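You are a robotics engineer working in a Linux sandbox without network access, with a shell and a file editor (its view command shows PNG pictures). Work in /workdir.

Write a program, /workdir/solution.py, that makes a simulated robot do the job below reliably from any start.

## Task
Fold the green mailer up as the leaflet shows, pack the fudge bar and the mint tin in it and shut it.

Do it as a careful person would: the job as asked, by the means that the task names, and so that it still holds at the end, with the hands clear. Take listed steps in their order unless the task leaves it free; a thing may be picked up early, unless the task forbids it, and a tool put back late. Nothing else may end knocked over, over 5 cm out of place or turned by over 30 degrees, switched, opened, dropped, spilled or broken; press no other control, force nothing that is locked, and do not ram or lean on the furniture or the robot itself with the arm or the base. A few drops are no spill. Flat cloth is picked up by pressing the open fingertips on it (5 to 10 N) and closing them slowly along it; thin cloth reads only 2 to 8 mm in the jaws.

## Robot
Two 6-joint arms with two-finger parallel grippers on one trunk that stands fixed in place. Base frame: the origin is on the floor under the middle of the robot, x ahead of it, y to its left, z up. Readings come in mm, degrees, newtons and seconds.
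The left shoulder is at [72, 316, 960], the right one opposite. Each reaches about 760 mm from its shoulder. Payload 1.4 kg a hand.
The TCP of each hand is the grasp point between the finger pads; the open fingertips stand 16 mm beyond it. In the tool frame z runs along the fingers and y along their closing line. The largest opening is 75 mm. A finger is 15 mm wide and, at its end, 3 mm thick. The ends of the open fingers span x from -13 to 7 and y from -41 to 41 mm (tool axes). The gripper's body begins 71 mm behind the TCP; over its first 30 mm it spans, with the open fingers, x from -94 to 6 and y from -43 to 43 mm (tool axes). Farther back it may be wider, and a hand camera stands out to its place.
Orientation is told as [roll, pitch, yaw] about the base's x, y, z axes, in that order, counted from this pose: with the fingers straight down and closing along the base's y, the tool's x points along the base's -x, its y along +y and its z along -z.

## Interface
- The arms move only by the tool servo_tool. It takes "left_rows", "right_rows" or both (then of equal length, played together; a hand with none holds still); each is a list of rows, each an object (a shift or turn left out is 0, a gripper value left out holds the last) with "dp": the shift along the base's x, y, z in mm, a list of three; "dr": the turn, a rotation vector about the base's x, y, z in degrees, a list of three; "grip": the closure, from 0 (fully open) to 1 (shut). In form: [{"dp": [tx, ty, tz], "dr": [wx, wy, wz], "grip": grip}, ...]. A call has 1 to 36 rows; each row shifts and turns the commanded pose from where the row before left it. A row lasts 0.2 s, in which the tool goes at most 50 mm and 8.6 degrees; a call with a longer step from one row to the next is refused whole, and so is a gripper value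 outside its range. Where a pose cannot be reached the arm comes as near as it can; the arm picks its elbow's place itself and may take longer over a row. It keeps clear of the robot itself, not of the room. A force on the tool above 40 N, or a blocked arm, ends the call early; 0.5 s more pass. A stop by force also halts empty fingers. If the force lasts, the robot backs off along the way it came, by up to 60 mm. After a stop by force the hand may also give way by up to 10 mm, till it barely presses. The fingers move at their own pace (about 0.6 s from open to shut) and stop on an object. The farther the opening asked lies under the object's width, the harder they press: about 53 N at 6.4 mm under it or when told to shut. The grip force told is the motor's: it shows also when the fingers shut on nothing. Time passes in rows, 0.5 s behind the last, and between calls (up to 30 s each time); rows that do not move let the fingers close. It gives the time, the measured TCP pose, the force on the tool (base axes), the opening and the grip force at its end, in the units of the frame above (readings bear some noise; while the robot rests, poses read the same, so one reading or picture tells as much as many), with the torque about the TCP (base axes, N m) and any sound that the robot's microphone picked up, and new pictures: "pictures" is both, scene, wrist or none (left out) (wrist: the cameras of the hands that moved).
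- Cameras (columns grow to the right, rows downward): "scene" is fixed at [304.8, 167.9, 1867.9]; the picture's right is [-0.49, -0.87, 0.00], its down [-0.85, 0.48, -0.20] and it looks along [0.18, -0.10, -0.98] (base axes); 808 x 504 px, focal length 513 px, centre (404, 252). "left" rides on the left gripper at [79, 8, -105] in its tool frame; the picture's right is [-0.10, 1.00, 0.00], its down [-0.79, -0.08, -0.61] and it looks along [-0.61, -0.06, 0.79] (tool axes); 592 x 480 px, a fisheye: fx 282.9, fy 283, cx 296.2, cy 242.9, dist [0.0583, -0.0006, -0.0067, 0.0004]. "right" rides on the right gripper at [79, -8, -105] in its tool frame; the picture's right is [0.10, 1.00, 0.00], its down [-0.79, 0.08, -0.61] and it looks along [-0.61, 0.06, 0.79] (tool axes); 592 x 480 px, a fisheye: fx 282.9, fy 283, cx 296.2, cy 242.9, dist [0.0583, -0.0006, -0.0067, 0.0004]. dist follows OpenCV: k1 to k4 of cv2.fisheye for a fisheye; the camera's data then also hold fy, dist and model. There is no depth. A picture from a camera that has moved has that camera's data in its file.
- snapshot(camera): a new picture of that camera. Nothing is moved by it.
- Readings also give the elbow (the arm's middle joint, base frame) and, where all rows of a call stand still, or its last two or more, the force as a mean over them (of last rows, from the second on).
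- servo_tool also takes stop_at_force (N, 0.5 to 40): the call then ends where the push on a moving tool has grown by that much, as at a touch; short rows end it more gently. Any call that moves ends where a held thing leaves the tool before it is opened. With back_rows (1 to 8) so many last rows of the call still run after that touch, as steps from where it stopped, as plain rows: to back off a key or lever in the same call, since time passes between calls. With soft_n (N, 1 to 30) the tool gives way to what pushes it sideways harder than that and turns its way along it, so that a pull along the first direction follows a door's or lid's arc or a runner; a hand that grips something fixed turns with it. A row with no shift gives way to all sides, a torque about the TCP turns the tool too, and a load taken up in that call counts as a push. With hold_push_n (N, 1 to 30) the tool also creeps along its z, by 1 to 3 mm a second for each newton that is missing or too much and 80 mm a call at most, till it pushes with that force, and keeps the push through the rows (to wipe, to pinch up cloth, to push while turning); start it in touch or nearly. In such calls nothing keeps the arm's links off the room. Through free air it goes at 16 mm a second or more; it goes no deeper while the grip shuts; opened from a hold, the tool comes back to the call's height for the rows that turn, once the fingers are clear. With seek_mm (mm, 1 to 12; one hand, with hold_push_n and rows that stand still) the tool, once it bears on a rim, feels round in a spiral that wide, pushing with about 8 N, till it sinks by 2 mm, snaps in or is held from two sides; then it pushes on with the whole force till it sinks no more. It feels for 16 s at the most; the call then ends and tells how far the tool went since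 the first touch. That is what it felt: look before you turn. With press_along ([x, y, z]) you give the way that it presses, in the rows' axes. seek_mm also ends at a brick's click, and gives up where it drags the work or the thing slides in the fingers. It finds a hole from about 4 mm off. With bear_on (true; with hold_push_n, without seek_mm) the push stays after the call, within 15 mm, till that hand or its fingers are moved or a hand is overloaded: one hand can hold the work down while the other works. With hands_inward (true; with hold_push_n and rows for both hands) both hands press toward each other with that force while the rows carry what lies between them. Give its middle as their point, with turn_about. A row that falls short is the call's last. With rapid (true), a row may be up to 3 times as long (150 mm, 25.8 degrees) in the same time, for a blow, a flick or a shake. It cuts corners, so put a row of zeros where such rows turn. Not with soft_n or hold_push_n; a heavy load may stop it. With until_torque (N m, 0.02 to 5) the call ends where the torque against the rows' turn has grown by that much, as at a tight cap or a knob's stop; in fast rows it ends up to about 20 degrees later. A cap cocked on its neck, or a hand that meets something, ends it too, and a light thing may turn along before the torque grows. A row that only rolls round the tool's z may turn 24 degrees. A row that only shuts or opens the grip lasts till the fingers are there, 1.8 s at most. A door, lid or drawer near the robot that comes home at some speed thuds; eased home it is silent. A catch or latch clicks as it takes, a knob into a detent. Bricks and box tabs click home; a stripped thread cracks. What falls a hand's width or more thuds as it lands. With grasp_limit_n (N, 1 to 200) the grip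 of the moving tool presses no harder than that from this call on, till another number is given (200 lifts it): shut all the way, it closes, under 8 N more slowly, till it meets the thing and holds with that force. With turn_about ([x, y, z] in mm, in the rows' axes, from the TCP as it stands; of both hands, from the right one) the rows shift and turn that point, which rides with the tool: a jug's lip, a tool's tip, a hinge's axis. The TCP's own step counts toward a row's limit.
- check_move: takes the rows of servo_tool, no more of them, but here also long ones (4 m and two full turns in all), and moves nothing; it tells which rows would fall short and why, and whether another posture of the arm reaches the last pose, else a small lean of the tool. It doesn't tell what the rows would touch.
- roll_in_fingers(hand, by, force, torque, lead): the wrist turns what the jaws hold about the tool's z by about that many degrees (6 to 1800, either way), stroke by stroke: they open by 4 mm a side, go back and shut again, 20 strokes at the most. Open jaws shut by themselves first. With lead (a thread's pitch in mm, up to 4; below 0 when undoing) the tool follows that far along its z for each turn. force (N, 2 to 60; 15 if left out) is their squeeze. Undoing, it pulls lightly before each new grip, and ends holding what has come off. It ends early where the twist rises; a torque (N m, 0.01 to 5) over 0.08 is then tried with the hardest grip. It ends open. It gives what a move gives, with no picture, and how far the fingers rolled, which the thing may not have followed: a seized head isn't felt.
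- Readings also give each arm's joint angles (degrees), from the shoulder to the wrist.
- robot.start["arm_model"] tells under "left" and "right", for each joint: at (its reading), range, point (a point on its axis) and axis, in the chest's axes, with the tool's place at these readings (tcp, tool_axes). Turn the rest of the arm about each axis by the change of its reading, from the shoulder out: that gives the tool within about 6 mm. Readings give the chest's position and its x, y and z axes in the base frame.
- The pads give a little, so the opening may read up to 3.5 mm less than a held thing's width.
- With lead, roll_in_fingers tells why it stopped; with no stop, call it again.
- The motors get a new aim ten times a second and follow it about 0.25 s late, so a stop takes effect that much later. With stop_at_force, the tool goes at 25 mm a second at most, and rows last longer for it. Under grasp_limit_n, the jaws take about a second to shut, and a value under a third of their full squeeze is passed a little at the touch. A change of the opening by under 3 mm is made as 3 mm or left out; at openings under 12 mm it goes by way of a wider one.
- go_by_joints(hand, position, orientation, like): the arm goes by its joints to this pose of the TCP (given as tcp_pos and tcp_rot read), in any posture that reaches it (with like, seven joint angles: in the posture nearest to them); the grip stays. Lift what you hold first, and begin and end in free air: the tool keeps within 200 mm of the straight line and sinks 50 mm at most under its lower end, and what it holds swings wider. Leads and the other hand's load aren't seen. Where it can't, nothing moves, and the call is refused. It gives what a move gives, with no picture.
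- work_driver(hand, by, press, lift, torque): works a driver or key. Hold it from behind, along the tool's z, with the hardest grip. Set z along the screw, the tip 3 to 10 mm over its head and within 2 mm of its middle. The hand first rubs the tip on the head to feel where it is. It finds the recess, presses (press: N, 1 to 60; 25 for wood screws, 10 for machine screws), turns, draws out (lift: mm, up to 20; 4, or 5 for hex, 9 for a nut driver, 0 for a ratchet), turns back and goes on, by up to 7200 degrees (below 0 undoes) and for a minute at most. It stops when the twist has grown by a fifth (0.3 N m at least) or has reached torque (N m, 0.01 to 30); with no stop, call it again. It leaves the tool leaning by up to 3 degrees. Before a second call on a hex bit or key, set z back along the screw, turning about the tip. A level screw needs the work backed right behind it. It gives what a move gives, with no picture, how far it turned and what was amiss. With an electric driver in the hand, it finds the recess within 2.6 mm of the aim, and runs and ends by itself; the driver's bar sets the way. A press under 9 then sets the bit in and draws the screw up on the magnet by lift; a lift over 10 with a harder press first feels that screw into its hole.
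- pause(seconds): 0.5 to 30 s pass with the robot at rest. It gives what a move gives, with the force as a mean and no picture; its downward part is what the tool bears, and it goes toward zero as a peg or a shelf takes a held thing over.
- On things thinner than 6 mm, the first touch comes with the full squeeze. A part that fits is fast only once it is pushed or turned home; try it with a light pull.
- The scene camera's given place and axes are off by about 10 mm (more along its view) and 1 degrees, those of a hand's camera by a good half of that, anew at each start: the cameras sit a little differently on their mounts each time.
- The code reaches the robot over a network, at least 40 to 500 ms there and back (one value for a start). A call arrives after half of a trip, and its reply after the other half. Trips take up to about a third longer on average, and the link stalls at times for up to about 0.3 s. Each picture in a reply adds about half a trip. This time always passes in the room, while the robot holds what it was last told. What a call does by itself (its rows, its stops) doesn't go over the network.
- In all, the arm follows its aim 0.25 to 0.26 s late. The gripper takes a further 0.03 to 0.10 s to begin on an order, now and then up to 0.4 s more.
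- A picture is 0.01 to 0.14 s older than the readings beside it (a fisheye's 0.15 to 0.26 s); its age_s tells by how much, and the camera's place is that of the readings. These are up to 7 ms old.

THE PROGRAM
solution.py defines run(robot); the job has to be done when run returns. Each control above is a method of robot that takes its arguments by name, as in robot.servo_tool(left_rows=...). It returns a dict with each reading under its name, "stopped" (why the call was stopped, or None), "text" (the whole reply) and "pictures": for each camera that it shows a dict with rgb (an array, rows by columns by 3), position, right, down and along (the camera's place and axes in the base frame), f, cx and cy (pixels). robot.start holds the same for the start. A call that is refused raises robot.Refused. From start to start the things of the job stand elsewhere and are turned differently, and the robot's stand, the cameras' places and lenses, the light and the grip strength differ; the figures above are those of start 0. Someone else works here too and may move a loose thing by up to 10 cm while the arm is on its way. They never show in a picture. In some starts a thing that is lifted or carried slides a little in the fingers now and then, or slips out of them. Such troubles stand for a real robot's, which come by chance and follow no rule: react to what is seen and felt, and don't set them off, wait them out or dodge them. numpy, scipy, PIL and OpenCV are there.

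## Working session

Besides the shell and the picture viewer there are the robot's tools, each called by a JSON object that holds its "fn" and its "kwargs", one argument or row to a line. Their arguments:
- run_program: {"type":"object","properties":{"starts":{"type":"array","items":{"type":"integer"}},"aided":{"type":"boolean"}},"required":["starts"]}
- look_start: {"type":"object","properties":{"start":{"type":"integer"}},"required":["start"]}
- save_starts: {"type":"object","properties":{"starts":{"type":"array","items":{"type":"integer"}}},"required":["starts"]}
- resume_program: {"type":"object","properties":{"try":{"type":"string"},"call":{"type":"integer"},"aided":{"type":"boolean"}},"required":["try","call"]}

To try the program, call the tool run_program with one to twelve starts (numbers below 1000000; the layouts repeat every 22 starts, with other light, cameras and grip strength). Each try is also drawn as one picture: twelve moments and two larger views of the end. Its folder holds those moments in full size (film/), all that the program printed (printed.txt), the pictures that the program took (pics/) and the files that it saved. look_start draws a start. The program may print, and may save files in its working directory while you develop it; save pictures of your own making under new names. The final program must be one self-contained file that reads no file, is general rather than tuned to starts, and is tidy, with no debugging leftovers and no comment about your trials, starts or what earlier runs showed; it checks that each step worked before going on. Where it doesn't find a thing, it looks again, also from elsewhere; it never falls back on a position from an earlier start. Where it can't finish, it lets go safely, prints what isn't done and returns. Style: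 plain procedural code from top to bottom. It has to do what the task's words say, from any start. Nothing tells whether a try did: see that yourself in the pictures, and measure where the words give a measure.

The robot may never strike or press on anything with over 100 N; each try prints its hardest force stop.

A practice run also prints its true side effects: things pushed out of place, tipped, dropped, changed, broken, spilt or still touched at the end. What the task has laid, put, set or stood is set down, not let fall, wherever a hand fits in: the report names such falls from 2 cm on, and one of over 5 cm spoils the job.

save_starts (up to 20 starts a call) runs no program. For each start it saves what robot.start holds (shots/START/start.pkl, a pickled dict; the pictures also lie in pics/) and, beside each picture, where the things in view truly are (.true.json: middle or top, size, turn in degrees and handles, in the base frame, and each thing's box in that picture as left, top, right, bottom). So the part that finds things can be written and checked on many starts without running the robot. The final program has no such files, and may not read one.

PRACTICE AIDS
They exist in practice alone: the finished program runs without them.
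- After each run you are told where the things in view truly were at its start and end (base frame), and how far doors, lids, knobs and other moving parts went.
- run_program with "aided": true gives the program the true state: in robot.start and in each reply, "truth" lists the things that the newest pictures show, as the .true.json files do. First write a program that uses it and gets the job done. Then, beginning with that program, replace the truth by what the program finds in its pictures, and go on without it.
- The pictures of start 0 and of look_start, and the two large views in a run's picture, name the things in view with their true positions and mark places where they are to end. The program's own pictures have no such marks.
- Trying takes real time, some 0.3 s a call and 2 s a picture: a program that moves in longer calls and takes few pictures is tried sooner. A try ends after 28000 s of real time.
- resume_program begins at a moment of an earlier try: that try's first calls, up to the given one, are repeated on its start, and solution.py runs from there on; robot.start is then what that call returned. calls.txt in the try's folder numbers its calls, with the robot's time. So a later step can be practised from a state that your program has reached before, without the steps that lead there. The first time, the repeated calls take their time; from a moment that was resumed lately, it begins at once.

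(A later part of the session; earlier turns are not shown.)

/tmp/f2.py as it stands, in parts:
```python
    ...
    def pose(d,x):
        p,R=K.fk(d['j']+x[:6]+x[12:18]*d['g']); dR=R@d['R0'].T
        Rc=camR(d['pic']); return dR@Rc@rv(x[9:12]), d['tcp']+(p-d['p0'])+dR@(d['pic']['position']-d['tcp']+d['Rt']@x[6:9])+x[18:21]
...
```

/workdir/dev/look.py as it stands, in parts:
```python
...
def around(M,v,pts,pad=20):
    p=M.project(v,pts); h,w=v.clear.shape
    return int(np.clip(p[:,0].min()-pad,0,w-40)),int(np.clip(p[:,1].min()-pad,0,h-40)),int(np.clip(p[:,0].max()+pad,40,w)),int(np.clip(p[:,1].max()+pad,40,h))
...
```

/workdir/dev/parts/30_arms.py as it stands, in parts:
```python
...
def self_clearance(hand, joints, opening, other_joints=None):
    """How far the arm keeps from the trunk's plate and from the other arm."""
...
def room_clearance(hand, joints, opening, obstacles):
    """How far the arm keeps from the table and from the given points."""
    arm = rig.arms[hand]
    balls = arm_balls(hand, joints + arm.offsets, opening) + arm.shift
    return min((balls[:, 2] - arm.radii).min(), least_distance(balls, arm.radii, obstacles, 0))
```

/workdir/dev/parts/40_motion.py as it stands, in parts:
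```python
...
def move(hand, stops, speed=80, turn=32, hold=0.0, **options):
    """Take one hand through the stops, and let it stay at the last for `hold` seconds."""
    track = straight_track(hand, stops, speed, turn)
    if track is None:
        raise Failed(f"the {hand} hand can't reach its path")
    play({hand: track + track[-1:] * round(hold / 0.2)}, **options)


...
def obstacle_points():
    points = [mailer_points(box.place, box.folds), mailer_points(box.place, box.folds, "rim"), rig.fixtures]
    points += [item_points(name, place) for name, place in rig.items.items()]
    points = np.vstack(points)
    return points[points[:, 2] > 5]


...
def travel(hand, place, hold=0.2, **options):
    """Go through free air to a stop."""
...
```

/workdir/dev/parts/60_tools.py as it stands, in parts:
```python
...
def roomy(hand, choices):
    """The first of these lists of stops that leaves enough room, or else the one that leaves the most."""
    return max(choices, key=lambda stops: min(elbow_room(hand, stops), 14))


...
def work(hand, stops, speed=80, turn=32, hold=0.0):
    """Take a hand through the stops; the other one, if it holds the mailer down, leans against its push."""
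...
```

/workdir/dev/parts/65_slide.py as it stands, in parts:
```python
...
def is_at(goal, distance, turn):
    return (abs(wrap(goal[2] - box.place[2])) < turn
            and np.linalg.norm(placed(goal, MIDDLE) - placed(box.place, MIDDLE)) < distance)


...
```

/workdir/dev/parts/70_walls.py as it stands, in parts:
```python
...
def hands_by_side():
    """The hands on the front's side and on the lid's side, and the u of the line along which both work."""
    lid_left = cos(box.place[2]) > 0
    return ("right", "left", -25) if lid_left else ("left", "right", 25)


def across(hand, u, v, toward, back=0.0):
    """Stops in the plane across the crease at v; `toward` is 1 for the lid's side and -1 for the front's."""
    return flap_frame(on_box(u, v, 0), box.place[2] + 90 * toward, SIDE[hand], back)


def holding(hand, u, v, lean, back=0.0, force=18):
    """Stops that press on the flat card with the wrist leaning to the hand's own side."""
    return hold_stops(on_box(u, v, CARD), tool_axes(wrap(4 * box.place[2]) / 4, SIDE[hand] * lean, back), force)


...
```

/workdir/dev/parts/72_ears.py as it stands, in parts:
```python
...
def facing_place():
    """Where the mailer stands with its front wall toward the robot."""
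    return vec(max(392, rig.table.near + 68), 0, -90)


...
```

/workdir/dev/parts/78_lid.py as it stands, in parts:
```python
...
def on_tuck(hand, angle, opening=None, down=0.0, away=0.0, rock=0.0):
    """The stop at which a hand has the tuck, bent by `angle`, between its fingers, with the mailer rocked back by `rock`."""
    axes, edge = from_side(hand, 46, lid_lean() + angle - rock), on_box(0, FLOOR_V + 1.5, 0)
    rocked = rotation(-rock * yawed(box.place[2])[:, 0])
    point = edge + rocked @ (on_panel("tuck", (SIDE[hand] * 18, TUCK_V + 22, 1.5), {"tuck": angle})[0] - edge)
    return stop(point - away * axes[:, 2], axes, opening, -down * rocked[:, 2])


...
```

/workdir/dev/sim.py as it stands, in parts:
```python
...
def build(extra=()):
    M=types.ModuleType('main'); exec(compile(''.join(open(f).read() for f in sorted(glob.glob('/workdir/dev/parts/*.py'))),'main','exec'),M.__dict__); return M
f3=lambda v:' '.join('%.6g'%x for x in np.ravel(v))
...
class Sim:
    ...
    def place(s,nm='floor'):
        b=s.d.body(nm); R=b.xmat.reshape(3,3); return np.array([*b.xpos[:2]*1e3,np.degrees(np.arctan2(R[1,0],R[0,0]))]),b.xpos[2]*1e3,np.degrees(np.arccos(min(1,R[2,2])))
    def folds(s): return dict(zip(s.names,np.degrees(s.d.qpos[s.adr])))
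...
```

```bash
cd /workdir && cat > dev/ed.py <<'EOF'
def sub(f,a,b,n=1):
    f='/workdir/dev/parts/'+f+'.py' if '/' not in f else f
    s=open(f).read(); assert s.count(a)==n,(f,a,s.count(a)); open(f,'w').write(s.replace(a,b))
EOF
python3 - <<'EOF'
import sys; sys.path.insert(0,'/workdir/dev')
from ed import sub
sub('70_walls','''    lid_left = cos(box.place[2]) > 0
    return ("right", "left", -25) if lid_left else ("left", "right", 25)
''','''    return ("right", "left") if cos(box.place[2]) > 0 else ("left", "right")


def working_line(farther=0.0):
    """The u of the line across the sideways mailer along which the hands work, or of one so much farther from the robot."""
    return np.sign(cos(box.place[2])) * (np.clip(375 - box.place[0], -25, 12) + farther)
''')
sub('70_walls',''' and on the lid's side, and the u of the line along which both work."""''',''' and on the lid's side."""''')
sub('70_walls','''    front, back, u = hands_by_side()
    at = across(front, -0.7 * u, -FLOOR_V, -1)''','''    front, back = hands_by_side()
    at = across(front, working_line(45), -FLOOR_V, -1)''')
sub('70_walls','front, back, u = hands_by_side()','(front, back), u = hands_by_side(), working_line()',3)
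sub('70_walls','roomy(back, [holding(back, k * u, 12, 3, tilt) for k, tilt in ((1.1, 23), (1.1, 17), (0.4, 17), (-0.4, 17))])','roomy(back, [holding(back, working_line(-2), 12, 3, tilt) for tilt in (26, 22, 18)])')
sub('70_walls','    _, hand, u = hands_by_side()\n','    hand, u = hands_by_side()[1], working_line(-15)\n')
sub('70_walls','vec(1.6 * u, -FLOOR_V','vec(u, -FLOOR_V')
EOF
cat > /tmp/t4.py <<'EOF'
import sys; sys.path.insert(0,'/workdir/dev')
import numpy as np, monte, kin
att=kin.attempt
def spy(M,f,*a):
    route=M.route
    def r(hand,goal,opening):
        out=route(hand,goal,opening)
        if out is None:
            obs=M.obstacle_points(); arm=M.rig.arms[hand]
            print('route fail',hand,goal.round(),'room',M.room_clearance(hand,goal,opening,obs),'fix',M.room_clearance(hand,goal,opening,M.rig.fixtures),'self',M.self_clearance(hand,goal,opening),M.rig.table)
        return out
    M.route=r
    post=M.posture
    def p(hand,pose):
        o=post(hand,pose)
        if o is None and sys._getframe(1).f_code.co_name=='travel':
            arm=M.rig.arms[hand]; L=arm.limits.copy(); arm.limits=L+[-30,30]; print('posture none',hand,pose[0].round(),post(hand,pose),arm.offsets); arm.limits=L
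        return o
    M.posture=p
    return att(M,f,*a)
monte.attempt=spy
print(monte.one(15,2)); print(monte.one(17,3))
EOF
python3 /tmp/t4.py
```

```text
posture none right [ 562. -174.  123.] None [ 0.8  0.2 -1.5  1.2 -1.9 -2.8]
(15, 2, array([429., -20., -84.]), 'FAIL[1566, 441]', [np.float64(20.000522158492032), 'l4'], [99, 0])
posture none right [496. -82. 252.] [ 14.1  49.7  34.5  87.2  43.1 -76.5] [ 0.2 -0.6 -1.   2.1  1.4 -1.3]
(17, 3, array([431., -13., -84.]), 'FAIL[1589, 1542]', (99, 0), (99, 0))
```

```bash
cd /workdir && for s in 6 13; do echo "== $s"; awk '/^-- 12 /{p=1} /^-- 13 /{p=0} p' runs/063_start$s/log.txt | grep -v pinch_wall| cut -c1-190 | sed -n '1,7p;14,40p'; done
```

```text
== 6
-- 12 rolling the left wall in
268 grip_front_wall:1257 r @8,-55,92 e3,2,3 F-0,1,-1 w40.0/0 
269 grip_front_wall:1258 r @6,-54,30 e1,3,1 F-0,-0,-0 w40.0/0 
270 grip_card:975 r @7,-55,29 e2,2,-0 F-0,-1,1 w2.5/25 box413,-3,-90/z1,t0 F=89 
271 grip_front_wall:1261 r @6,-55,30 e1,1,-2 F-1,2,-2 w2.5/25 
272 grip_front_wall:1263 r @7,-56,31 e2,1,-1 F-1,3,-1 w2.5/26 box397,-4,-91/z1,t1 
273 grip_front_wall:1264 r @8,-57,27 e3,-0,-2 F4,-1,14 w2.5/25 box397,-5,-91/z1,t0 
280 roll_side_wall:1327 l @-82,10,21 e3,-2,-3 F1,-0,1 w46.4/0 r @8,-58,27 e3,-2,-2 F4,-1,13 w2.5/25 box395,-5,-91 lfe=89 lo=88 lt=80 li=71 
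281 roll_side_wall:1328 l @-87,11,21 e3,-1,1 F3,2,0 w16.6/9 r @8,-58,27 e3,-1,-2 F4,-3,14 w2.5/26 lo=90 lt=73 li=98 
291 seat_tabs:1358 l @-90,20,18 e0,-4,10 F-6,-12,15 w9.2/20 box400,-7,-93 li=104 
292 press_home:1334 l @-89,19,16 e1,-5,8 F-1,-10,22 w9.2/20 lt=78 li=102 
293 press_home:1334 l @-89,20,14 e1,-4,6 F-3,-11,24 w9.2/20 box401,-7,-93  heard: click, click
294 press_home:1334 l @-89,20,11 e1,-4,3 F-2,-8,26 w9.2/20 lt=80 li=100 
295 press_home:1337 l @-89,22,14 e1,-2,6 F-0,-6,12 w9.0/20 
296 seat_tabs:1360 l @-88,21,13 e2,-3,5 F-1,-4,10 w16.1/0 B=89 
297 press_home:1334 l @-87,20,10 e4,-4,2 F-2,-4,16 w16.1/0 lt=89 li=91 
298 press_home:1334 l @-87,20,10 e3,-4,2 F-1,-3,21 w16.1/0 
299 press_home:1334 l @-87,19,9 e3,-5,1 F-0,-5,26 w16.1/0 
300 press_home:1334 l @-87,18,6 e3,-6,-2 F0,-6,29 w16.1/0 
301 press_home:1337 l @-88,21,12 e2,-3,4 F1,-1,8 w16.1/0 
302 seat_tabs:1365 l @-91,-14,94 e-1,1,-1 F2,1,-1 w35.7/0 box401,-7,-93/z1,t0 
303 fold_side_wall:1396 l @-333,-103,190 e-3,-1,-0 F-0,-2,-2 w0.0/0 
304 release_front_wall:1269 r @6,-53,30 e1,3,0 F0,-2,-0 w2.5/25 box400,-5,-91/z1,t0 
305 release_front_wall:1270 r @6,-55,29 e1,2,-0 F-1,-0,-1 w36.4/0 box400,-5,-91 
306 release_front_wall:1271 r @8,-57,91 e3,-0,-4 F-0,0,-3 w36.4/0 
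307 looks:878 r @329,-103,188 e-1,-1,-2 F0,1,-1 w0.0/45 
310 LOCATE n=3 cpu1 400,0,-91 err 2.5,0.2,-0.8 F=90/90 B=90/89 L=1/0 lo=91/90 li=90/90  share 0.96 
== s13 call 310 t=603
== 13
-- 12 rolling the left wall in
263 grip_front_wall:1257 r @7,-55,93 e2,2,4 F1,-3,1 w40.0/0 
264 grip_front_wall:1258 r @6,-55,32 e1,2,3 F0,-0,1 w40.0/0 
265 grip_card:975 r @6,-56,31 e1,0,2 F-0,-0,0 w2.5/25 box413,4,-88/z1,t0 
266 grip_front_wall:1264 r @7,-57,28 e2,-0,-2 F1,0,11 w2.5/24 
267 roll_side_wall:1321 l @-244,-26,37 e1,-1,2 F1,-1,1 w0.0/40 box413,4,-88 
268 roll_side_wall:1322 r @9,-61,44 e4,-4,-6 F-0,0,-2 w2.5/24 box407,0,-89/z11,t2 
280 seat_tabs:1358 l @-85,20,19 e5,-4,11 F-3,-9,16 w9.0/19 box416,-3,-91 lt=76 
281 press_home:1334 l @-85,19,17 e5,-5,9 F-3,-10,23 w9.0/19 li=101 lt=79 
282 press_home:1334 l @-84,19,16 e6,-5,8 F-3,-10,25 w9.0/19 lo=90  heard: click, click
283 press_home:1334 l @-85,18,11 e5,-6,3 F-3,-11,28 w9.2/21 
284 press_home:1337 l @-85,21,16 e5,-3,8 F-1,-4,10 w9.0/19 
285 seat_tabs:1360 l @-84,20,12 e6,-4,4 F-1,-4,10 w16.0/0 B=89 li=92 lt=87 
286 press_home:1334 l @-82,19,10 e8,-5,3 F-0,-4,17 w16.0/0 lt=89 
287 press_home:1334 l @-82,18,9 e8,-6,1 F-1,-5,22 w16.0/0 
288 press_home:1334 l @-82,18,9 e9,-6,1 F-3,-9,27 w16.2/0 
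289 press_home:1337 l @-85,19,12 e6,-5,4 F1,-3,9 w16.0/0 
290 seat_tabs:1365 l @-89,-15,93 e1,-0,-2 F0,1,-2 w35.6/0 box416,-3,-91/z1,t0 li=91 
291 fold_side_wall:1396 l @-334,-109,190 e0,-2,-0 F0,-5,-2 w0.0/0 
292 release_front_wall:1269 r @8,-55,31 e3,1,1 F1,-2,3 w2.5/24 box414,1,-89/z1,t0 
293 release_front_wall:1270 r @7,-57,30 e2,-0,1 F1,-1,-0 w35.5/0 box414,1,-89 
294 release_front_wall:1271 r @8,-59,92 e3,-2,-2 F1,-3,-1 w35.5/0 
295 looks:878 r @325,-121,189 e0,-1,-1 F-1,-0,-1 w0.0/0 
298 LOCATE n=3 cpu1 407,-8,-90 err 1.6,-4.1,-0.4 F=90/90 B=90/89 L=0/1 lo=85/90 li=90/91  share 0.96 
== s13 call 298 t=546
```

```bash
cd /workdir && python3 - <<'EOF'
import sys; sys.path.insert(0,'/workdir/dev')
from ed import sub
sub('72_ears','if not is_at(facing_place(), 12, 4):','if not is_at(facing_place(), 7, 3):')
sub('78_lid','travel(hand, on_tuck(hand, box.folds["tuck"], 50, away=80))','travel(hand, *roomy(hand, [[on_tuck(hand, box.folds["tuck"], 50, away=away)] for away in (80, 68, 56)]))')
sub('78_lid','move(hand, [on_tuck(hand, box.folds["tuck"], away=80)], 100)','move(hand, roomy(hand, [[on_tuck(hand, box.folds["tuck"], 40, away=away)] for away in (80, 68, 56)]), 100)')
EOF
for s in 3 12; do echo "== $s"; awk '/^-- 0 /{p=1} p' runs/063_start$s/log.txt | cut -c1-200 | grep -v "looks:"; done; echo == 8;  awk '/^-- 0 /{p=1} /^-- 2 /{p=0} /^-- 14 /{p=1} p' runs/063_start8/log.txt | cut -c1-200 | grep -E "LOCATE|PRINT|PREGR|^--" | head -14; ls runs/063_start12/looks runs/063_start3/looks
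```

```text
== 3
-- 0 putting the fudge bar aside
46 carry:1433 l @-308,94,55 e1,-2,1 F1,-2,0 w70.0/0 
47 PREGRASP fudge bar 447,400,31 was 446,395,29 true 448,396,-151
48 carry:1439 l @-314,98,7 e0,1,3 F1,0,2 w70.0/0 
49 carry:1440 l @-314,98,7 e1,1,3 F1,-1,0 w47.2/6 
50 carry:1444 l @-342,-4,17 e1,0,-3 F-2,3,-1 w47.2/6 fudg346,436,180,10,0 
51 carry:1445 l @-341,-5,16 e2,-1,-2 F-0,1,-1 w47.2/6 fudg345,435,180,9,0 
52 carry:1446 l @-341,-5,7 e2,-1,3 F2,-1,4 w47.2/6 fudg346,436,180,0,0 
53 carry:1447 l @-340,-8,3 e3,-3,-1 F1,-1,1 w55.1/0 
54 carry:1448 l @-341,-5,38 e2,-1,-2 F0,0,-1 w55.1/0 
58 LOCATE n=3 cpu1 314,99,-97 err 0.4,-0.7,0.1  fudg 351,435,-1 err -1.2,-2.4,-0.2 share 0.90 
== s01 call 58 t=97
-- 1 putting the mint tin aside
59 carry:1433 r @321,44,56 e0,-0,2 F0,-1,1 w70.0/0 
60 PREGRASP mint tin 319,-226,-97 was 321,-225,82 true 318,-223,-98
61 carry:1439 r @321,43,5 e-1,1,1 F-0,1,1 w70.0/0 
62 carry:1440 r @322,43,4 e0,1,0 F0,1,1 w47.9/11 mint321,-225,-97,0,0 
63 carry:1444 r @494,93,20 e-1,-0,-0 F-1,-2,-0 w47.9/10 mint353,-401,-180,15,1 
64 carry:1445 r @493,93,18 e-1,-1,-0 F-1,-4,1 w47.9/10 mint352,-401,-180,13,0 
65 carry:1446 r @493,93,5 e-1,-1,1 F-1,0,2 w47.9/10 mint351,-400,-180,0,0 
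66 carry:1447 r @493,92,3 e-1,-2,-1 F-0,-1,0 w54.8/0 
67 carry:1448 r @492,92,37 e-2,-1,-3 F-0,-1,-1 w54.8/0 
71 LOCATE n=3 cpu1 314,99,-97 err 0.6,-0.9,0.1  mint 167,393,-91 err -179.1,792.2,-90.0 share 0.90 
PRINT While putting the mint tin aside: no hand can take the mint tin.
74 LOCATE n=3 cpu1 314,99,-97 err 0.5,-0.9,0.1  mint 166,113,-90 err -180.3,512.2,-89.8 share 0.90 
PRINT While putting the mint tin aside: no hand can take the mint tin.
77 LOCATE n=3 cpu1 314,99,-97 err 0.5,-0.9,0.1  mint 350,-401,1 err 3.9,-1.7,1.5 share 0.90 
== s02 call 77 t=119
-- 2 laying the blank out
78 slide_blank:1121 l @-109,86,30 e1,-2,1 F-1,-4,1 w0.0/27 
79 slide_blank:1121 r @126,3,30 e1,3,1 F-1,-0,3 w0.0/42 
80 slide_blank:1122 l @-110,88,5 e-0,0,0 F-0,1,5 w0.0/26 r @127,1,3 e2,1,-1 F-1,1,5 w0.0/42 
81 slide_blank:1123 l @-55,4,5 e4,6,1 F-1,3,4 w0.0/26 r @174,101,2 e7,-6,-2 F1,-4,4 w0.0/42 box307,25,-62/z1,t0 
82 slide_blank:1124 l @-58,-5,27 e1,-3,-2 F-0,1,-2 w0.0/27 r @169,105,26 e2,-3,-3 F-1,2,-3 w0.0/43 box307,24,-61/z1,t0 
87 LOCATE n=3 cpu1 309,24,-62 err 1.0,-1.2,0.2  fudg 351,435,-1 err -1.0,-1.7,-0.1 mint 167,391,-91 err -179.5,789.8,89.9 share 0.87 
88 slide_blank:1121 l @-97,185,30 e-2,0,1 F-3,-4,0 w0.0/26 
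89 slide_blank:1121 r @112,-87,30 e2,1,1 F-0,2,2 w0.0/42 
90 slide_blank:1122 l @-96,187,4 e-1,2,-0 F1,3,6 w0.0/26 r @112,-91,2 e2,-3,-2 F0,-1,6 w0.0/42 
91 slide_blank:1123 l @-126,72,5 e7,7,1 F0,5,6 w0.0/26 r @208,23,2 e2,-6,-2 F-3,-8,5 w0.0/42 box307,-33,-30/z1,t0 
92 slide_blank:1124 l @-134,64,28 e-0,-1,-1 F-2,-3,-0 w0.0/27 r @206,26,25 e-1,-3,-4 F-1,-1,-1 w0.0/42 
97 LOCATE n=3 cpu1 308,-33,-30 err 1.3,-1.5,0.3  fudg 351,435,-1 err -1.3,-1.7,0.1 mint 166,160,-91 err -180.2,558.7,-89.9 share 0.85 
98 slide_blank:1121 l @-40,176,30 e0,1,1 F-1,-0,2 w0.0/26 
99 slide_blank:1121 r @56,-89,30 e1,-1,1 F3,2,-1 w0.0/42 
100 slide_blank:1122 l @-39,176,4 e1,1,0 F1,1,7 w0.0/27 r @55,-91,2 e0,-3,-2 F-0,-0,4 w0.0/42 
101 slide_blank:1123 l @-80,142,5 e14,4,1 F3,4,5 w0.0/26 r @134,-23,3 e-5,-7,-1 F-1,-4,3 w0.0/42 box316,-48,-12/z1,t0 
102 slide_blank:1124 l @-95,139,28 e-1,0,-1 F3,1,-3 w0.0/27 r @137,-19,26 e-2,-2,-3 F2,2,-1 w0.0/42 
107 LOCATE n=3 cpu1 317,-48,-13 err 1.5,-1.2,0.1  fudg 351,436,-1 err -1.3,-1.6,0.0 mint 166,113,-90 err -180.5,512.2,-89.5 share 0.86 
108 slide_blank:1121 r @56,-90,31 e1,-2,2 F0,-1,3 w0.0/43 
109 slide_blank:1121 l @-44,251,31 e1,1,2 F-1,0,2 w0.0/26 
110 slide_blank:1122 l @-45,252,4 e0,2,0 F1,1,6 w0.0/26 r @53,-92,2 e-2,-4,-2 F1,0,5 w0.0/42 
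111 slide_blank:1123 l @-62,254,5 e10,1,1 F5,2,7 w0.0/26 r @103,-55,3 e-9,-8,-1 F-4,-7,6 w0.0/42 box332,-42,-6/z1,t0 
112 slide_blank:1124 l @-73,252,28 e-1,-1,-1 F-2,-0,-1 w0.0/26 r @110,-49,25 e-2,-3,-4 F-3,-3,1 w0.0/43 box332,-42,-5/z1,t0 
117 LOCATE n=3 cpu1 333,-42,-6 err 1.4,-1.2,-0.0  fudg 351,435,-1 err -1.2,-1.8,0.2 mint 167,388,-91 err -179.3,787.0,89.9 share 0.85 
118 slide_blank:1121 r @52,-90,29 e-3,-2,0 F-1,-1,0 w0.0/42 
119 slide_blank:1121 l @-43,250,31 e2,0,2 F0,-1,2 w0.0/27 
120 slide_blank:1122 l @-45,251,4 e0,1,0 F-2,0,6 w0.0/27 r @54,-90,2 e-1,-2,-2 F-0,-1,4 w0.0/42 
121 slide_blank:1123 l @-44,253,5 e6,-0,1 F6,1,6 w0.0/26 r @77,-78,3 e-13,-8,-1 F-3,-3,3 w0.0/42 box342,-39,-4/z1,t0 
122 slide_blank:1124 l @-51,253,27 e-1,-1,-2 F1,1,-3 w0.0/26 r @88,-72,25 e-2,-2,-4 F-0,-1,-1 w0.0/42 box342,-39,-3/z1,t0 
127 LOCATE n=3 cpu1 344,-39,-4 err 1.4,-1.7,0.0  fudg 351,436,-1 err -1.2,-1.6,0.0 mint 166,113,-90 err -180.3,512.1,-89.4 share 0.86 
== s03 call 127 t=208
-- 3 putting the fudge bar aside
-- 4 putting the mint tin aside
PRINT While putting the mint tin aside: no hand can take the mint tin.
130 LOCATE n=3 cpu1 343,-39,-4 err 1.4,-1.7,0.0  mint 167,392,-91 err -179.4,791.1,89.9 share 0.86 
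PRINT While putting the mint tin aside: no hand can take the mint tin.
133 LOCATE n=3 cpu1 343,-39,-4 err 1.4,-1.7,0.0  mint 166,113,-90 err -180.2,512.1,-89.5 share 0.86 
PRINT While putting the mint tin aside: no hand can take the mint tin.
136 LOCATE n=3 cpu1 343,-39,-4 err 1.4,-1.7,0.0  mint 166,113,-90 err -180.3,512.1,-89.4 share 0.86 
PRINT Stopped: putting the mint tin aside didn't work. Not done: putting the mint tin aside, starting the front wall, folding the back wall up, folding the front wall up, turning the mailer, folding t
END call 136 t=208 ro=0 rt=-0 rfe=0 ri=0 rbe=0 F=-0 lt=-0 lo=0 li=0 lbe=0 B=-0 lfe=0 lw=0 L=-0 rw=0 T=0
== 12
-- 0 putting the fudge bar aside
-- 1 putting the mint tin aside
46 carry:1433 r @324,-51,58 e-1,1,3 F0,-0,0 w69.9/0 
47 PREGRASP mint tin 392,-196,-6 was 395,-197,-6 true 398,-196,-6
48 carry:1439 r @322,-54,8 e-1,1,2 F0,3,-1 w69.9/0 
49 carry:1440 r @323,-55,6 e-0,0,0 F1,-1,0 w47.7/9 
50 carry:1444 r @535,-91,22 e-1,-1,0 F-2,-3,0 w47.7/9 mint352,-404,-1,16,0 
51 carry:1445 r @534,-92,19 e-1,-2,-0 F-1,-1,-1 w47.7/9 mint350,-404,-1,13,1 
52 carry:1446 r @534,-94,6 e-1,-3,0 F-0,-0,5 w47.7/9 mint349,-404,-1,0,0 
53 carry:1447 r @534,-95,2 e-2,-5,-3 F-1,0,0 w54.7/0 
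54 carry:1448 r @536,-91,40 e0,-1,-2 F-1,0,-1 w54.7/0 
70 LOCATE n=7 cpu4 458,125,-92 err 0.4,-0.2,-0.1  mint 352,-408,0 err -5.2,-2.5,0.5 share 0.94,0.95,0.95 the mint tin doesn't show as it should
PRINT Stopped: the mint tin doesn't show as it should. Not done: putting the mint tin aside, laying the blank out, putting the fudge bar aside, putting the mint tin aside, starting the front wall, fol
END call 70 t=148 rfe=-0 lfe=-0 rt=0 F=0 ro=-0 ri=0 lo=-0 lt=0 li=0 rbe=0 lbe=0 B=-0 L=-0 lw=0 rw=0
== 8
-- 0 putting the fudge bar aside
47 PREGRASP fudge bar 451,249,-78 was 454,249,-78 true 453,247,-77
58 LOCATE n=3 cpu1 491,-112,-1 err 0.2,0.0,-0.0  fudg 351,437,-1 err 0.8,-1.2,-0.1 share 0.97 
-- 1 putting the mint tin aside
60 PREGRASP mint tin 322,-384,-93 was 324,-386,-94 true 327,-386,-94
71 LOCATE n=3 cpu1 491,-112,-1 err 0.4,-0.0,-0.0  mint 352,-440,-1 err -3.4,1.5,-0.6 share 0.97 
-- 14 packing the mint tin
306 PREGRASP mint tin 314,-379,5 was 355,-443,-1 true 311,-355,5
PRINT While packing the mint tin: the mint tin is no longer where it was.
312 LOCATE n=3 cpu1 398,0,-91 err 3.1,0.2,-0.2 L=2/0 fudg 406,33,-2 err -0.0,1.1,-0.7 mint 308,-355,4 err -2.8,-0.1,-1.1 share 0.92 
PRINT While packing the mint tin: no hand can take the mint tin.
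315 LOCATE n=3 cpu1 398,0,-91 err 3.1,0.1,-0.2 L=2/0 fudg 406,33,-2 err -0.2,1.1,-0.6 mint 308,-355,4 err -2.7,-0.2,-1.1 share 0.93 
PRINT While packing the mint tin: no hand can take the mint tin.
318 LOCATE n=3 cpu1 397,0,-91 err 2.9,0.2,-0.2 L=2/0 fudg 406,33,-2 err -0.1,1.0,-0.7 mint 308,-355,4 err -2.9,-0.1,-1.1 share 0.92 
runs/063_start12/looks:
0040.pkl
0045.pkl
0047.pkl
0070.pkl

runs/063_start3/looks:
0040.pkl
0045.pkl
0047.pkl
0058.pkl
0060.pkl
0071.pkl
0074.pkl
0077.pkl
0087.pkl
0097.pkl
0107.pkl
0117.pkl
0127.pkl
0130.pkl
0133.pkl
0136.pkl
```

```bash
cd /workdir && cat dev/look.py dev/relook.py; python3 dev/look.py runs/063_start3/looks/0071.pkl mint
```

```text
"""load a saved look (looks/NNNN.pkl) and redo / draw it offline"""
import sys; sys.path.insert(0,'/workdir/dev')
import pickle,numpy as np,cv2,glob,types
from driver import build,fm,short
def load(path,M=None):
    M=M or build(); L=pickle.load(open(path,'rb')); rig,box=pickle.loads(L['before']); M.rig.__dict__.update(rig); M.box.__dict__.update(box); views=[]
    for s in L['shots']:
        M.rig.reply=s['reply']; rgb=cv2.imdecode(s['png'],1); v=M.make_view(s['name'],{**s['pic'],'rgb':rgb}); v.rgb=rgb; views.append(v)
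    return M,L,views
def draw(M,v,faces=(),colour=None,match=None,crop=None,scale=1.0,mask=False):
    im=v.rgb[...,::-1].copy()
    if mask: im=np.dstack([np.clip(v.colour[colour]*100,0,255).astype(np.uint8)]*3)
    im[v.clear==0]=im[v.clear==0]//2+np.array([60,0,60],np.uint8)
    if crop is None: crop=(0,0,im.shape[1],im.shape[0])
    x0,y0,x1,y1=crop; im=cv2.resize(im[y0:y1,x0:x1],None,fx=scale,fy=scale,interpolation=cv2.INTER_CUBIC)
    f=lambda p:tuple((((p-(x0,y0))+0.5)*scale).round().astype(int).tolist())
    for fs,c in faces:
        for p in M.project(v,M.near_rims(v,fs)): cv2.circle(im,f(p),0 if scale<2 else 1,c,-1)
    if match is not None:
        for p in match[1]: cv2.circle(im,f(p),1,(255,255,0),-1)
    return im
def around(M,v,pts,pad=20):
    p=M.project(v,pts); h,w=v.clear.shape
    return int(np.clip(p[:,0].min()-pad,0,w-40)),int(np.clip(p[:,1].min()-pad,0,h-40)),int(np.clip(p[:,0].max()+pad,40,w)),int(np.clip(p[:,1].max()+pad,40,h))
def tile(ims,path,cols=3):
    h=max(i.shape[0] for i in ims); w=max(i.shape[1] for i in ims); ims=[cv2.copyMakeBorder(i,0,h-i.shape[0],0,w-i.shape[1]+2,0) for i in ims]
    while len(ims)%cols: ims.append(np.zeros_like(ims[0]))
    cv2.imwrite(path,np.vstack([np.hstack(ims[i:i+cols]) for i in range(0,len(ims),cols)]))
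if __name__=='__main__':
    M,L,views=load(sys.argv[1]); T=L['truth']; what=sys.argv[2] if len(sys.argv)>2 else 'mailer'; ims=[]; views=views[:3]
    for mask in (False,True)[:1+('m' in sys.argv[3:])]:
      for v in views:
        if what=='mailer':
            folds={**M.box.folds,**{k:a for k,a in T['folds'].items() if k in M.PANELS}}; faces=M.mailer_faces(T['place'],folds); col='mailer'
        else:
            col=[n for n in M.ITEMS if n.startswith(what)][0]; faces=M.item_faces(col,T['items'][col])
        c=around(M,v,M.near_rims(v,faces),25); sc=min(440/(c[2]-c[0]),360/(c[3]-c[1]))
        ims.append(draw(M,v,[(faces,(0,0,255))],col,M.find_edges(v,faces,col,4),c,sc,mask))
    tile(ims,'/tmp/look.png')
"""redo saved looks with the current code"""
import sys; sys.path.insert(0,'/workdir/dev')
from look import *
import time
def redo(f):
    M,L,views=load(f); T=L['truth']
    if L['fn']!='locate': return None
    a,k=L['args'],L.get('kw')
    if k is None: a,k=(a,),{'items':list(M.ITEMS)}
    names=a[0] if a else k.get('names',()); items=a[1] if len(a)>1 else k.get('items',())
    M.looks=lambda:(views[:n] for n in range(3,len(views)+1,2)); sh=[]; fit=M.fit_mailer; t=time.time()
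    def fm_(*x): r=fit(*x); sh.append(r[2]); return r
    M.fit_mailer=fm_; err=''
    try: M.locate(*a,**k)
    except M.Failed as e: err=str(e)
    s=f.replace('runs/','').replace('/looks','')[:-4]+' %.0fs '%(time.time()-t)+fm(sh,'%.2f')
    if T: s+=' err '+fm(np.r_[(M.box.place-T['place'])[:2],M.wrap(M.box.place[2]-T['place'][2])],'%.0f')
    s+=' '+' '.join('%s=%.0f'%(short(n),M.box.folds[n])+('/%.0f'%T['folds'].get(n,-99) if T else '') for n in names)
    for n in items:
        if T and n in M.rig.items and n in T['items']: p=M.rig.items[n]; s+=' '+n[0]+':'+fm(np.r_[(p-T['items'][n])[:2],M.wrap(2*(p[2]-T['items'][n][2]))/2])
    return s+' '+err
if __name__=='__main__':
    from multiprocessing import Pool
    with Pool(2) as p:
        for r in p.map(redo,sys.argv[1:]):
            if r: print(r)
```

View /tmp/look.png

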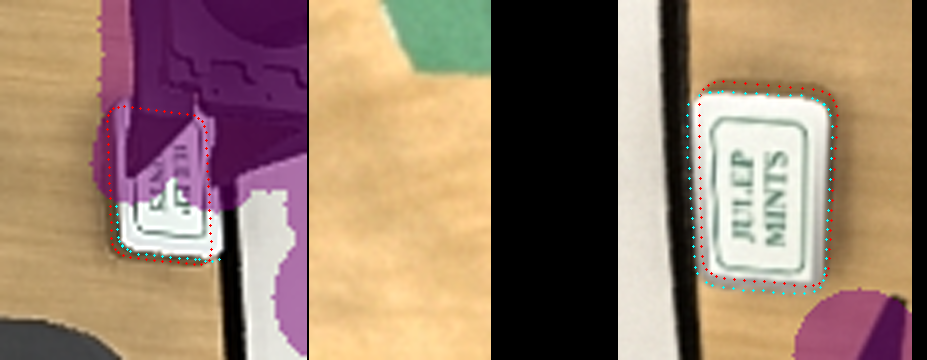

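```bash
cd /workdir && python3 - <<'EOF'
import sys; sys.path.insert(0,'/workdir/dev')
from ed import sub
sub('58_locate','xs, ys = np.arange(table.near - 20, table.far, 4), np.arange(table.right - 12, table.left + 13, 4)','xs, ys = np.arange(table.near + 4, table.far, 4), np.arange(table.right + 8, table.left - 7, 4)')
sub('58_locate','''        scores = inside[0] / (inside[1] + 0.05) - 2 * around[0] / (around[1] + 0.01)
''','''        scores = (inside[0] / (inside[1] + 0.05) - 2 * around[0] / (around[1] + 0.01))[3:-3, 3:-3]
''')
sub('58_locate','vec(*grid.reshape(-1, 3)[scores.argmax(), :2], turn)','vec(*grid[3:-3, 3:-3].reshape(-1, 3)[scores.argmax(), :2], turn)')
EOF
export OMP_NUM_THREADS=1 OPENBLAS_NUM_THREADS=1; python3 dev/relook.py runs/063_start3/looks/00{71,74,87,97}.pkl runs/063_start12/looks/0070.pkl;  awk '/^-- 16 /{p=1} /^-- 17 /{p=0} p' runs/063_start13/log.txt | cut -c1-200; grep -E "^[0-9]+ fold_wing:1559|^[0-9]+ fold_wing:156[0-2]" runs/063_start{6,13,16}/log.txt | cut -c1-150 | head -0
```

```text
063_start3/0071 1s 0.90 err 1,-1,0  m:4,-2,1 
063_start3/0074 1s 0.90 err 1,-1,0  m:4,-2,2 
063_start3/0087 1s 0.87 err 1,-1,0  f:-1,-2,-0 m:5,-2,1 
063_start3/0097 1s 0.85 err 1,-1,0  f:-1,-2,0 m:4,-2,1 
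063_start12/0070 1s 0.94 err 0,-0,-0  m:-5,-1,-0 
-- 16 folding the left wing
350 grip_tuck:1532 r @78,54,253 e2,0,1 F0,5,3 w50.0/0 
351 grip_tuck:1533 r @19,56,200 e1,0,4 F1,-5,-1 w50.0/0 
352 grip_card:975 r @19,57,199 e1,1,2 F0,1,1 w2.3/25 box411,-1,-89 mint416,-38,-180,3,0 
353 grip_tuck:1535 r @20,57,196 e2,1,-0 F2,-3,6 w2.3/25 box411,-1,-89/z1,t0 T=3 
354 fold_wing:1556 l @-171,114,127 e-5,0,3 F-1,-3,1 w62.3/0 box411,-1,-89 
355 fold_wing:1557 l @-127,111,124 e-2,0,-0 F-0,3,-1 w62.3/0 
356 fold_wing:1558 l @-123,80,123 e3,-3,-2 F-1,9,-1 w61.9/0 r @21,57,196 e3,1,-0 F1,4,10 w2.5/24 box410,-2,-89 lw=15 fudg412,28,179,3,0 mint415,-38,-179,3,0 
357 fold_wing:1558 l @-120,71,124 e2,3,-2 F-3,6,0 w61.9/0 r @20,55,196 e2,-1,-0 F4,-5,8 w2.5/25 box409,-2,-88 lw=27 fudg411,27,180,3,0 mint415,-39,-178,3,0 
358 fold_wing:1558 l @-107,52,125 e2,1,-1 F-2,-2,-0 w62.1/0 r @19,54,197 e1,-2,1 F1,0,7 w2.5/25 lw=63 fudg410,27,-180,3,0 
359 fold_wing:1558 l @-90,38,126 e5,-5,1 F-0,-4,-0 w62.3/0 r @18,55,197 e0,-1,0 F2,1,7 w2.5/25 lw=90 
360 fold_wing:1558 l @-73,43,130 e5,-4,6 F-2,-4,1 w62.3/0 r @18,55,196 e-0,-1,-0 F4,-2,5 w2.5/25 lw=111 fudg410,27,180,3,0 
361 fold_wing:1558 l @-61,51,128 e4,-2,7 F-2,-1,3 w62.3/0 r @18,55,196 e0,-1,-0 F2,-1,5 w2.5/25 box409,-2,-88/z1,t0 lw=131 mint414,-39,-178,3,0 
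362 fold_wing:1558 l @-51,63,129 e1,2,10 F-1,-4,0 w62.3/1 r @18,55,196 e0,-1,-0 F2,2,7 w2.5/25 lw=150 
363 fold_wing:1559 l @-47,54,124 e-3,-2,-0 F-1,1,-2 w39.1/1 r @19,57,196 e1,1,0 F2,-1,6 w2.3/24 box410,-2,-89/z1,t0 lw=153 fudg412,28,179,3,0 mint415,-38,-179,3,0 
364 fold_wing:1560 l @-47,54,123 e-3,-1,-1 F-1,-0,-0 w8.3/13 box410,-1,-89 lw=172 
365 fold_wing:1561 l @-48,54,123 e-1,-1,-2 F1,-1,-1 w44.3/0 box410,-1,-89/z1,t0 lw=151 
366 fold_wing:1562 l @-150,36,123 e-0,-1,-2 F0,3,-1 w62.3/0 box412,0,-90 lw=84 fudg414,29,178,3,0 mint416,-37,180,3,0 
367 fold_wing:1564 l @-339,-114,191 e1,1,1 F1,4,2 w23.9/0 box412,0,-90/z1,t0 
368 release_tuck:1539 r @18,58,199 e0,2,3 F-1,7,2 w2.3/24 box412,0,-90 
369 release_tuck:1540 r @19,57,199 e1,1,2 F0,0,-0 w40.3/0 T=1 
370 release_tuck:1541 r @77,53,247 e1,-1,-5 F1,-1,-1 w40.3/0 
371 looks:878 r @321,-112,191 e1,1,1 F-0,1,-0 w0.0/44 
374 LOCATE n=3 cpu1 405,-10,-91 err 1.8,-4.9,0.2 L=-1/-0 T=2/1 lw=89/84  share 0.94 
== s17 call 374 t=692
```

```bash
cd /workdir && grep -h -E "fold_wing:[0-9]+ . @-?1[45][0-9],[2-5][0-9]" runs/05[78]*/log.txt runs/063*/log.txt | cut -c1-110; awk '/^-- 12 /{p=1} /^-- 13 /{p=0} p' runs/063_start16/log.txt | cut -c1-200 | head -24; grep -B5 -A1 "hasn't got the card" runs/063_start8/log.txt | cut -c1-200
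```

```text
329 fold_wing:1538 r @151,51,126 e1,-2,2 F-2,-2,-1 w72 box400,-6,-92/z1,t0 rw=100 
354 fold_wing:1538 l @-148,53,125 e2,1,1 F-1,1,-0 w72 box401,-5,-93/z1,t0 lw=81 fudg411,27,-3,3,0 mint408,-40,
346 fold_wing:1540 r @148,35,124 e-1,-1,-0 F-1,0,-0 w62 rw=101 
371 fold_wing:1540 l @-151,36,122 e-1,0,-2 F1,-0,-0 w62 lw=100 
341 fold_wing:1562 r @151,33,126 e1,-2,1 F-1,-2,-0 w61.6/0 rw=100 
366 fold_wing:1562 l @-150,36,123 e-0,-1,-2 F0,3,-1 w62.3/0 box412,0,-90 lw=84 fudg414,29,178,3,0 mint416,-37,
385 fold_wing:1562 r @149,34,123 e-0,-1,-1 F-2,-4,1 w62.2/0 box396,0,-91 rw=100 
410 fold_wing:1562 l @-149,39,123 e1,0,-2 F1,-1,-1 w62.5/0 box397,-1,-90 lw=101 
353 fold_wing:1562 r @150,35,121 e0,0,-3 F-2,-2,0 w61.9/0 box399,-4,-92 rw=101 
378 fold_wing:1562 l @-150,35,123 e-1,0,-1 F-1,2,-1 w61.9/0 box401,-4,-90 lw=100 
-- 12 rolling the left wall in
233 grip_front_wall:1257 r @7,-56,90 e2,1,0 F2,-1,2 w40.0/0 
234 grip_front_wall:1258 r @6,-54,31 e1,3,2 F-0,-0,1 w40.0/0 
235 grip_card:975 r @5,-55,31 e0,2,1 F0,1,0 w2.5/25 box410,5,-88/z1,t0 
236 grip_front_wall:1261 r @5,-55,31 e0,2,-1 F-0,1,-1 w2.5/25 
237 grip_front_wall:1263 r @7,-55,32 e2,2,-1 F0,2,0 w2.5/25 box398,-1,-91/z1,t0 
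238 grip_front_wall:1264 r @8,-56,28 e3,1,-2 F2,0,15 w2.5/25 
239 roll_side_wall:1321 l @-246,-26,36 e-1,-1,1 F1,-0,1 w0.0/45 
240 roll_side_wall:1322 r @9,-62,44 e4,-6,-6 F1,0,-3 w2.5/25 box390,-4,-91/z11,t2 
241 roll_side_wall:1323 l @-221,-23,2 e-5,2,-3 F-4,3,-3 w0.0/44 box390,-6,-91/z9,t3 
242 roll_side_wall:1324 r @11,-60,28 e6,-3,-2 F4,-2,16 w2.5/25 box394,-5,-91 
243 roll_side_wall:1325 l @-90,8,118 e4,-2,2 F-0,1,-0 w0.0/44 r @10,-59,28 e5,-3,-2 F5,-1,14 w2.5/25 box395,-4,-91/z1,t0 
244 roll_side_wall:1326 l @-83,1,67 e-2,-11,-13 F-0,-1,1 w66.0/0 r @10,-59,27 e5,-2,-2 F5,-2,13 w2.5/25 box395,-4,-91 
245 roll_side_wall:1327 l @-93,0,12 e-8,-12,-12 F-1,-1,1 w46.2/0 r @10,-59,27 e5,-3,-2 F4,-2,14 w2.5/25 
246 roll_side_wall:1328 l @-90,10,18 e-0,-2,-2 F-1,1,-0 w18.5/0 r @10,-59,27 e5,-3,-2 F4,-1,14 w2.5/25 
247 pinch_wall:1342 l @-87,11,18 e3,-1,-2 F1,0,-0 w2.5/36 box395,-1,-90/z1,t0 lbe=88 
248 pinch_wall:1347 l @-89,12,18 e1,-0,-2 F1,1,-1 w14.5/0 lbe=86 
249 pinch_wall:1348 l @-88,12,19 e2,-0,-1 F0,1,0 w3.0/9 
250 seat_tabs:1358 l @-85,18,11 e5,-6,3 F-1,-8,10 w3.0/9 box398,-2,-92 lfe=90 lbe=90 B=91 
251 press_home:1334 l @-85,17,6 e5,-7,-2 F-0,-5,13 w2.8/8 
252 press_home:1334 l @-84,17,4 e6,-7,-4 F-0,-5,15 w2.8/9 
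253 press_home:1334 l @-83,16,2 e7,-8,-6 F-0,-5,21 w2.8/9 
254 press_home:1334 l @-84,15,1 e6,-9,-7 F-0,-4,26 w2.8/9 
255 press_home:1337 l @-85,19,6 e5,-5,-2 F1,-3,7 w2.8/9 
== s11 call 203 t=403
-- 11 rolling the right wall in
204 grip_front_wall:1257 l @-6,-45,91 e-1,4,2 F0,0,2 w40.0/0 
205 grip_front_wall:1258 l @-2,-49,35 e3,5,6 F0,0,1 w40.0/0 box395,-2,-90 F=68 
206 grip_card:975 l @-6,-52,29 e-1,2,0 F-0,1,1 w0.0/0 
PRINT While rolling the right wall in: the left hand hasn't got the card.
207 draw_back:473 l @-58,-48,122 e-0,0,-4 F0,0,-0 w0.0/0 
```

```bash
cd /workdir && for s in 2 11 15 16 17; do grep -B3 -A1 -E "force on|stopped|Force|force of" runs/063_start$s/log.txt | grep -v "stops so far.*stops so far" | cut -c1-210 | head -8; echo; done
```

```text
303 press_home:1337 l @-89,18,8 e1,-6,-0 F1,-3,8 w2.8/8 
304 seat_tabs:1360 l @-88,18,10 e0,0,0 F-1,0,-0 w15.8/0 box404,-1,-92/z1,t0  left hand out of reach, approached as far as the arm can: row 1 (row 1: the arm can't take that pose from this
PRINT While rolling the left wall in: a move was cut short: out of reach.
305 let_go:465 r @13,-59,17 e0,0,0 F-1,-1,0 w16.5/0 box404,-1,-92 stopped in row 1 (right hand): the force on the tool passed its limit at 57 N (t stops so far: 1, the hardest at 57 N
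306 draw_back:473 r @69,-66,108 e5,-7,-7 F-1,1,-2 w16.5/0 box401,-3,-92  stops so far: 1, the hardest at 57 N
--
336 press_home:1337 l @-91,18,11 e-1,-6,3 F-2,-7,15 w9.2/9  stops so far: 1, the hardest at 57 N
337 seat_tabs:1360 l @-90,19,14 e0,0,0 F-1,-0,0 w16.2/0 box404,-7,-93/z1,t0  left hand out of reach, approached as far as the arm can: row 1 (row 1: the arm can't take that pose from this stops so far: 1, the h


305 press_home:1337 r @85,26,12 e-5,2,4 F1,-4,6 w9.2/11 
306 seat_tabs:1360 r @85,27,13 e0,0,0 F1,1,0 w16.2/0 box400,-1,-88/z1,t0 ri=97  right hand out of reach, approached as far as the arm can: row 1 (row 1: the arm can't take that pose from thi
PRINT While rolling the right wall in: a move was cut short: out of reach.
307 let_go:465 l @-12,-61,16 e0,0,0 F1,0,-0 w16.7/0 box400,-1,-88 stopped in row 1 (left hand): the force on the tool passed its limit at 40 N (th stops so far: 1, the hardest at 40 N
308 draw_back:473 l @-67,-66,108 e-4,-5,-7 F1,0,-1 w16.7/0 box397,1,-89  stops so far: 1, the hardest at 40 N


234 press_home:1337 r @85,19,11 e-5,-5,3 F1,-6,11 w9.2/9 
235 seat_tabs:1360 r @83,20,13 e0,0,0 F-1,0,1 w16.2/0 box403,-3,-87/z1,t0 ri=98  right hand out of reach, approached as far as the arm can: row 1 (row 1: the arm can't take that pose from thi
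PRINT While rolling the right wall in: a move was cut short: out of reach.
236 let_go:465 l @-9,-54,21 e0,0,0 F-0,-1,-0 w16.5/0 box403,-3,-87 stopped in row 1 (left hand): the force on the tool passed its limit at 66 N (th stops so far: 1, the hardest at 66 N
237 draw_back:473 l @-64,-61,110 e-4,-5,-8 F1,0,-1 w16.5/0  stops so far: 1, the hardest at 66 N
```

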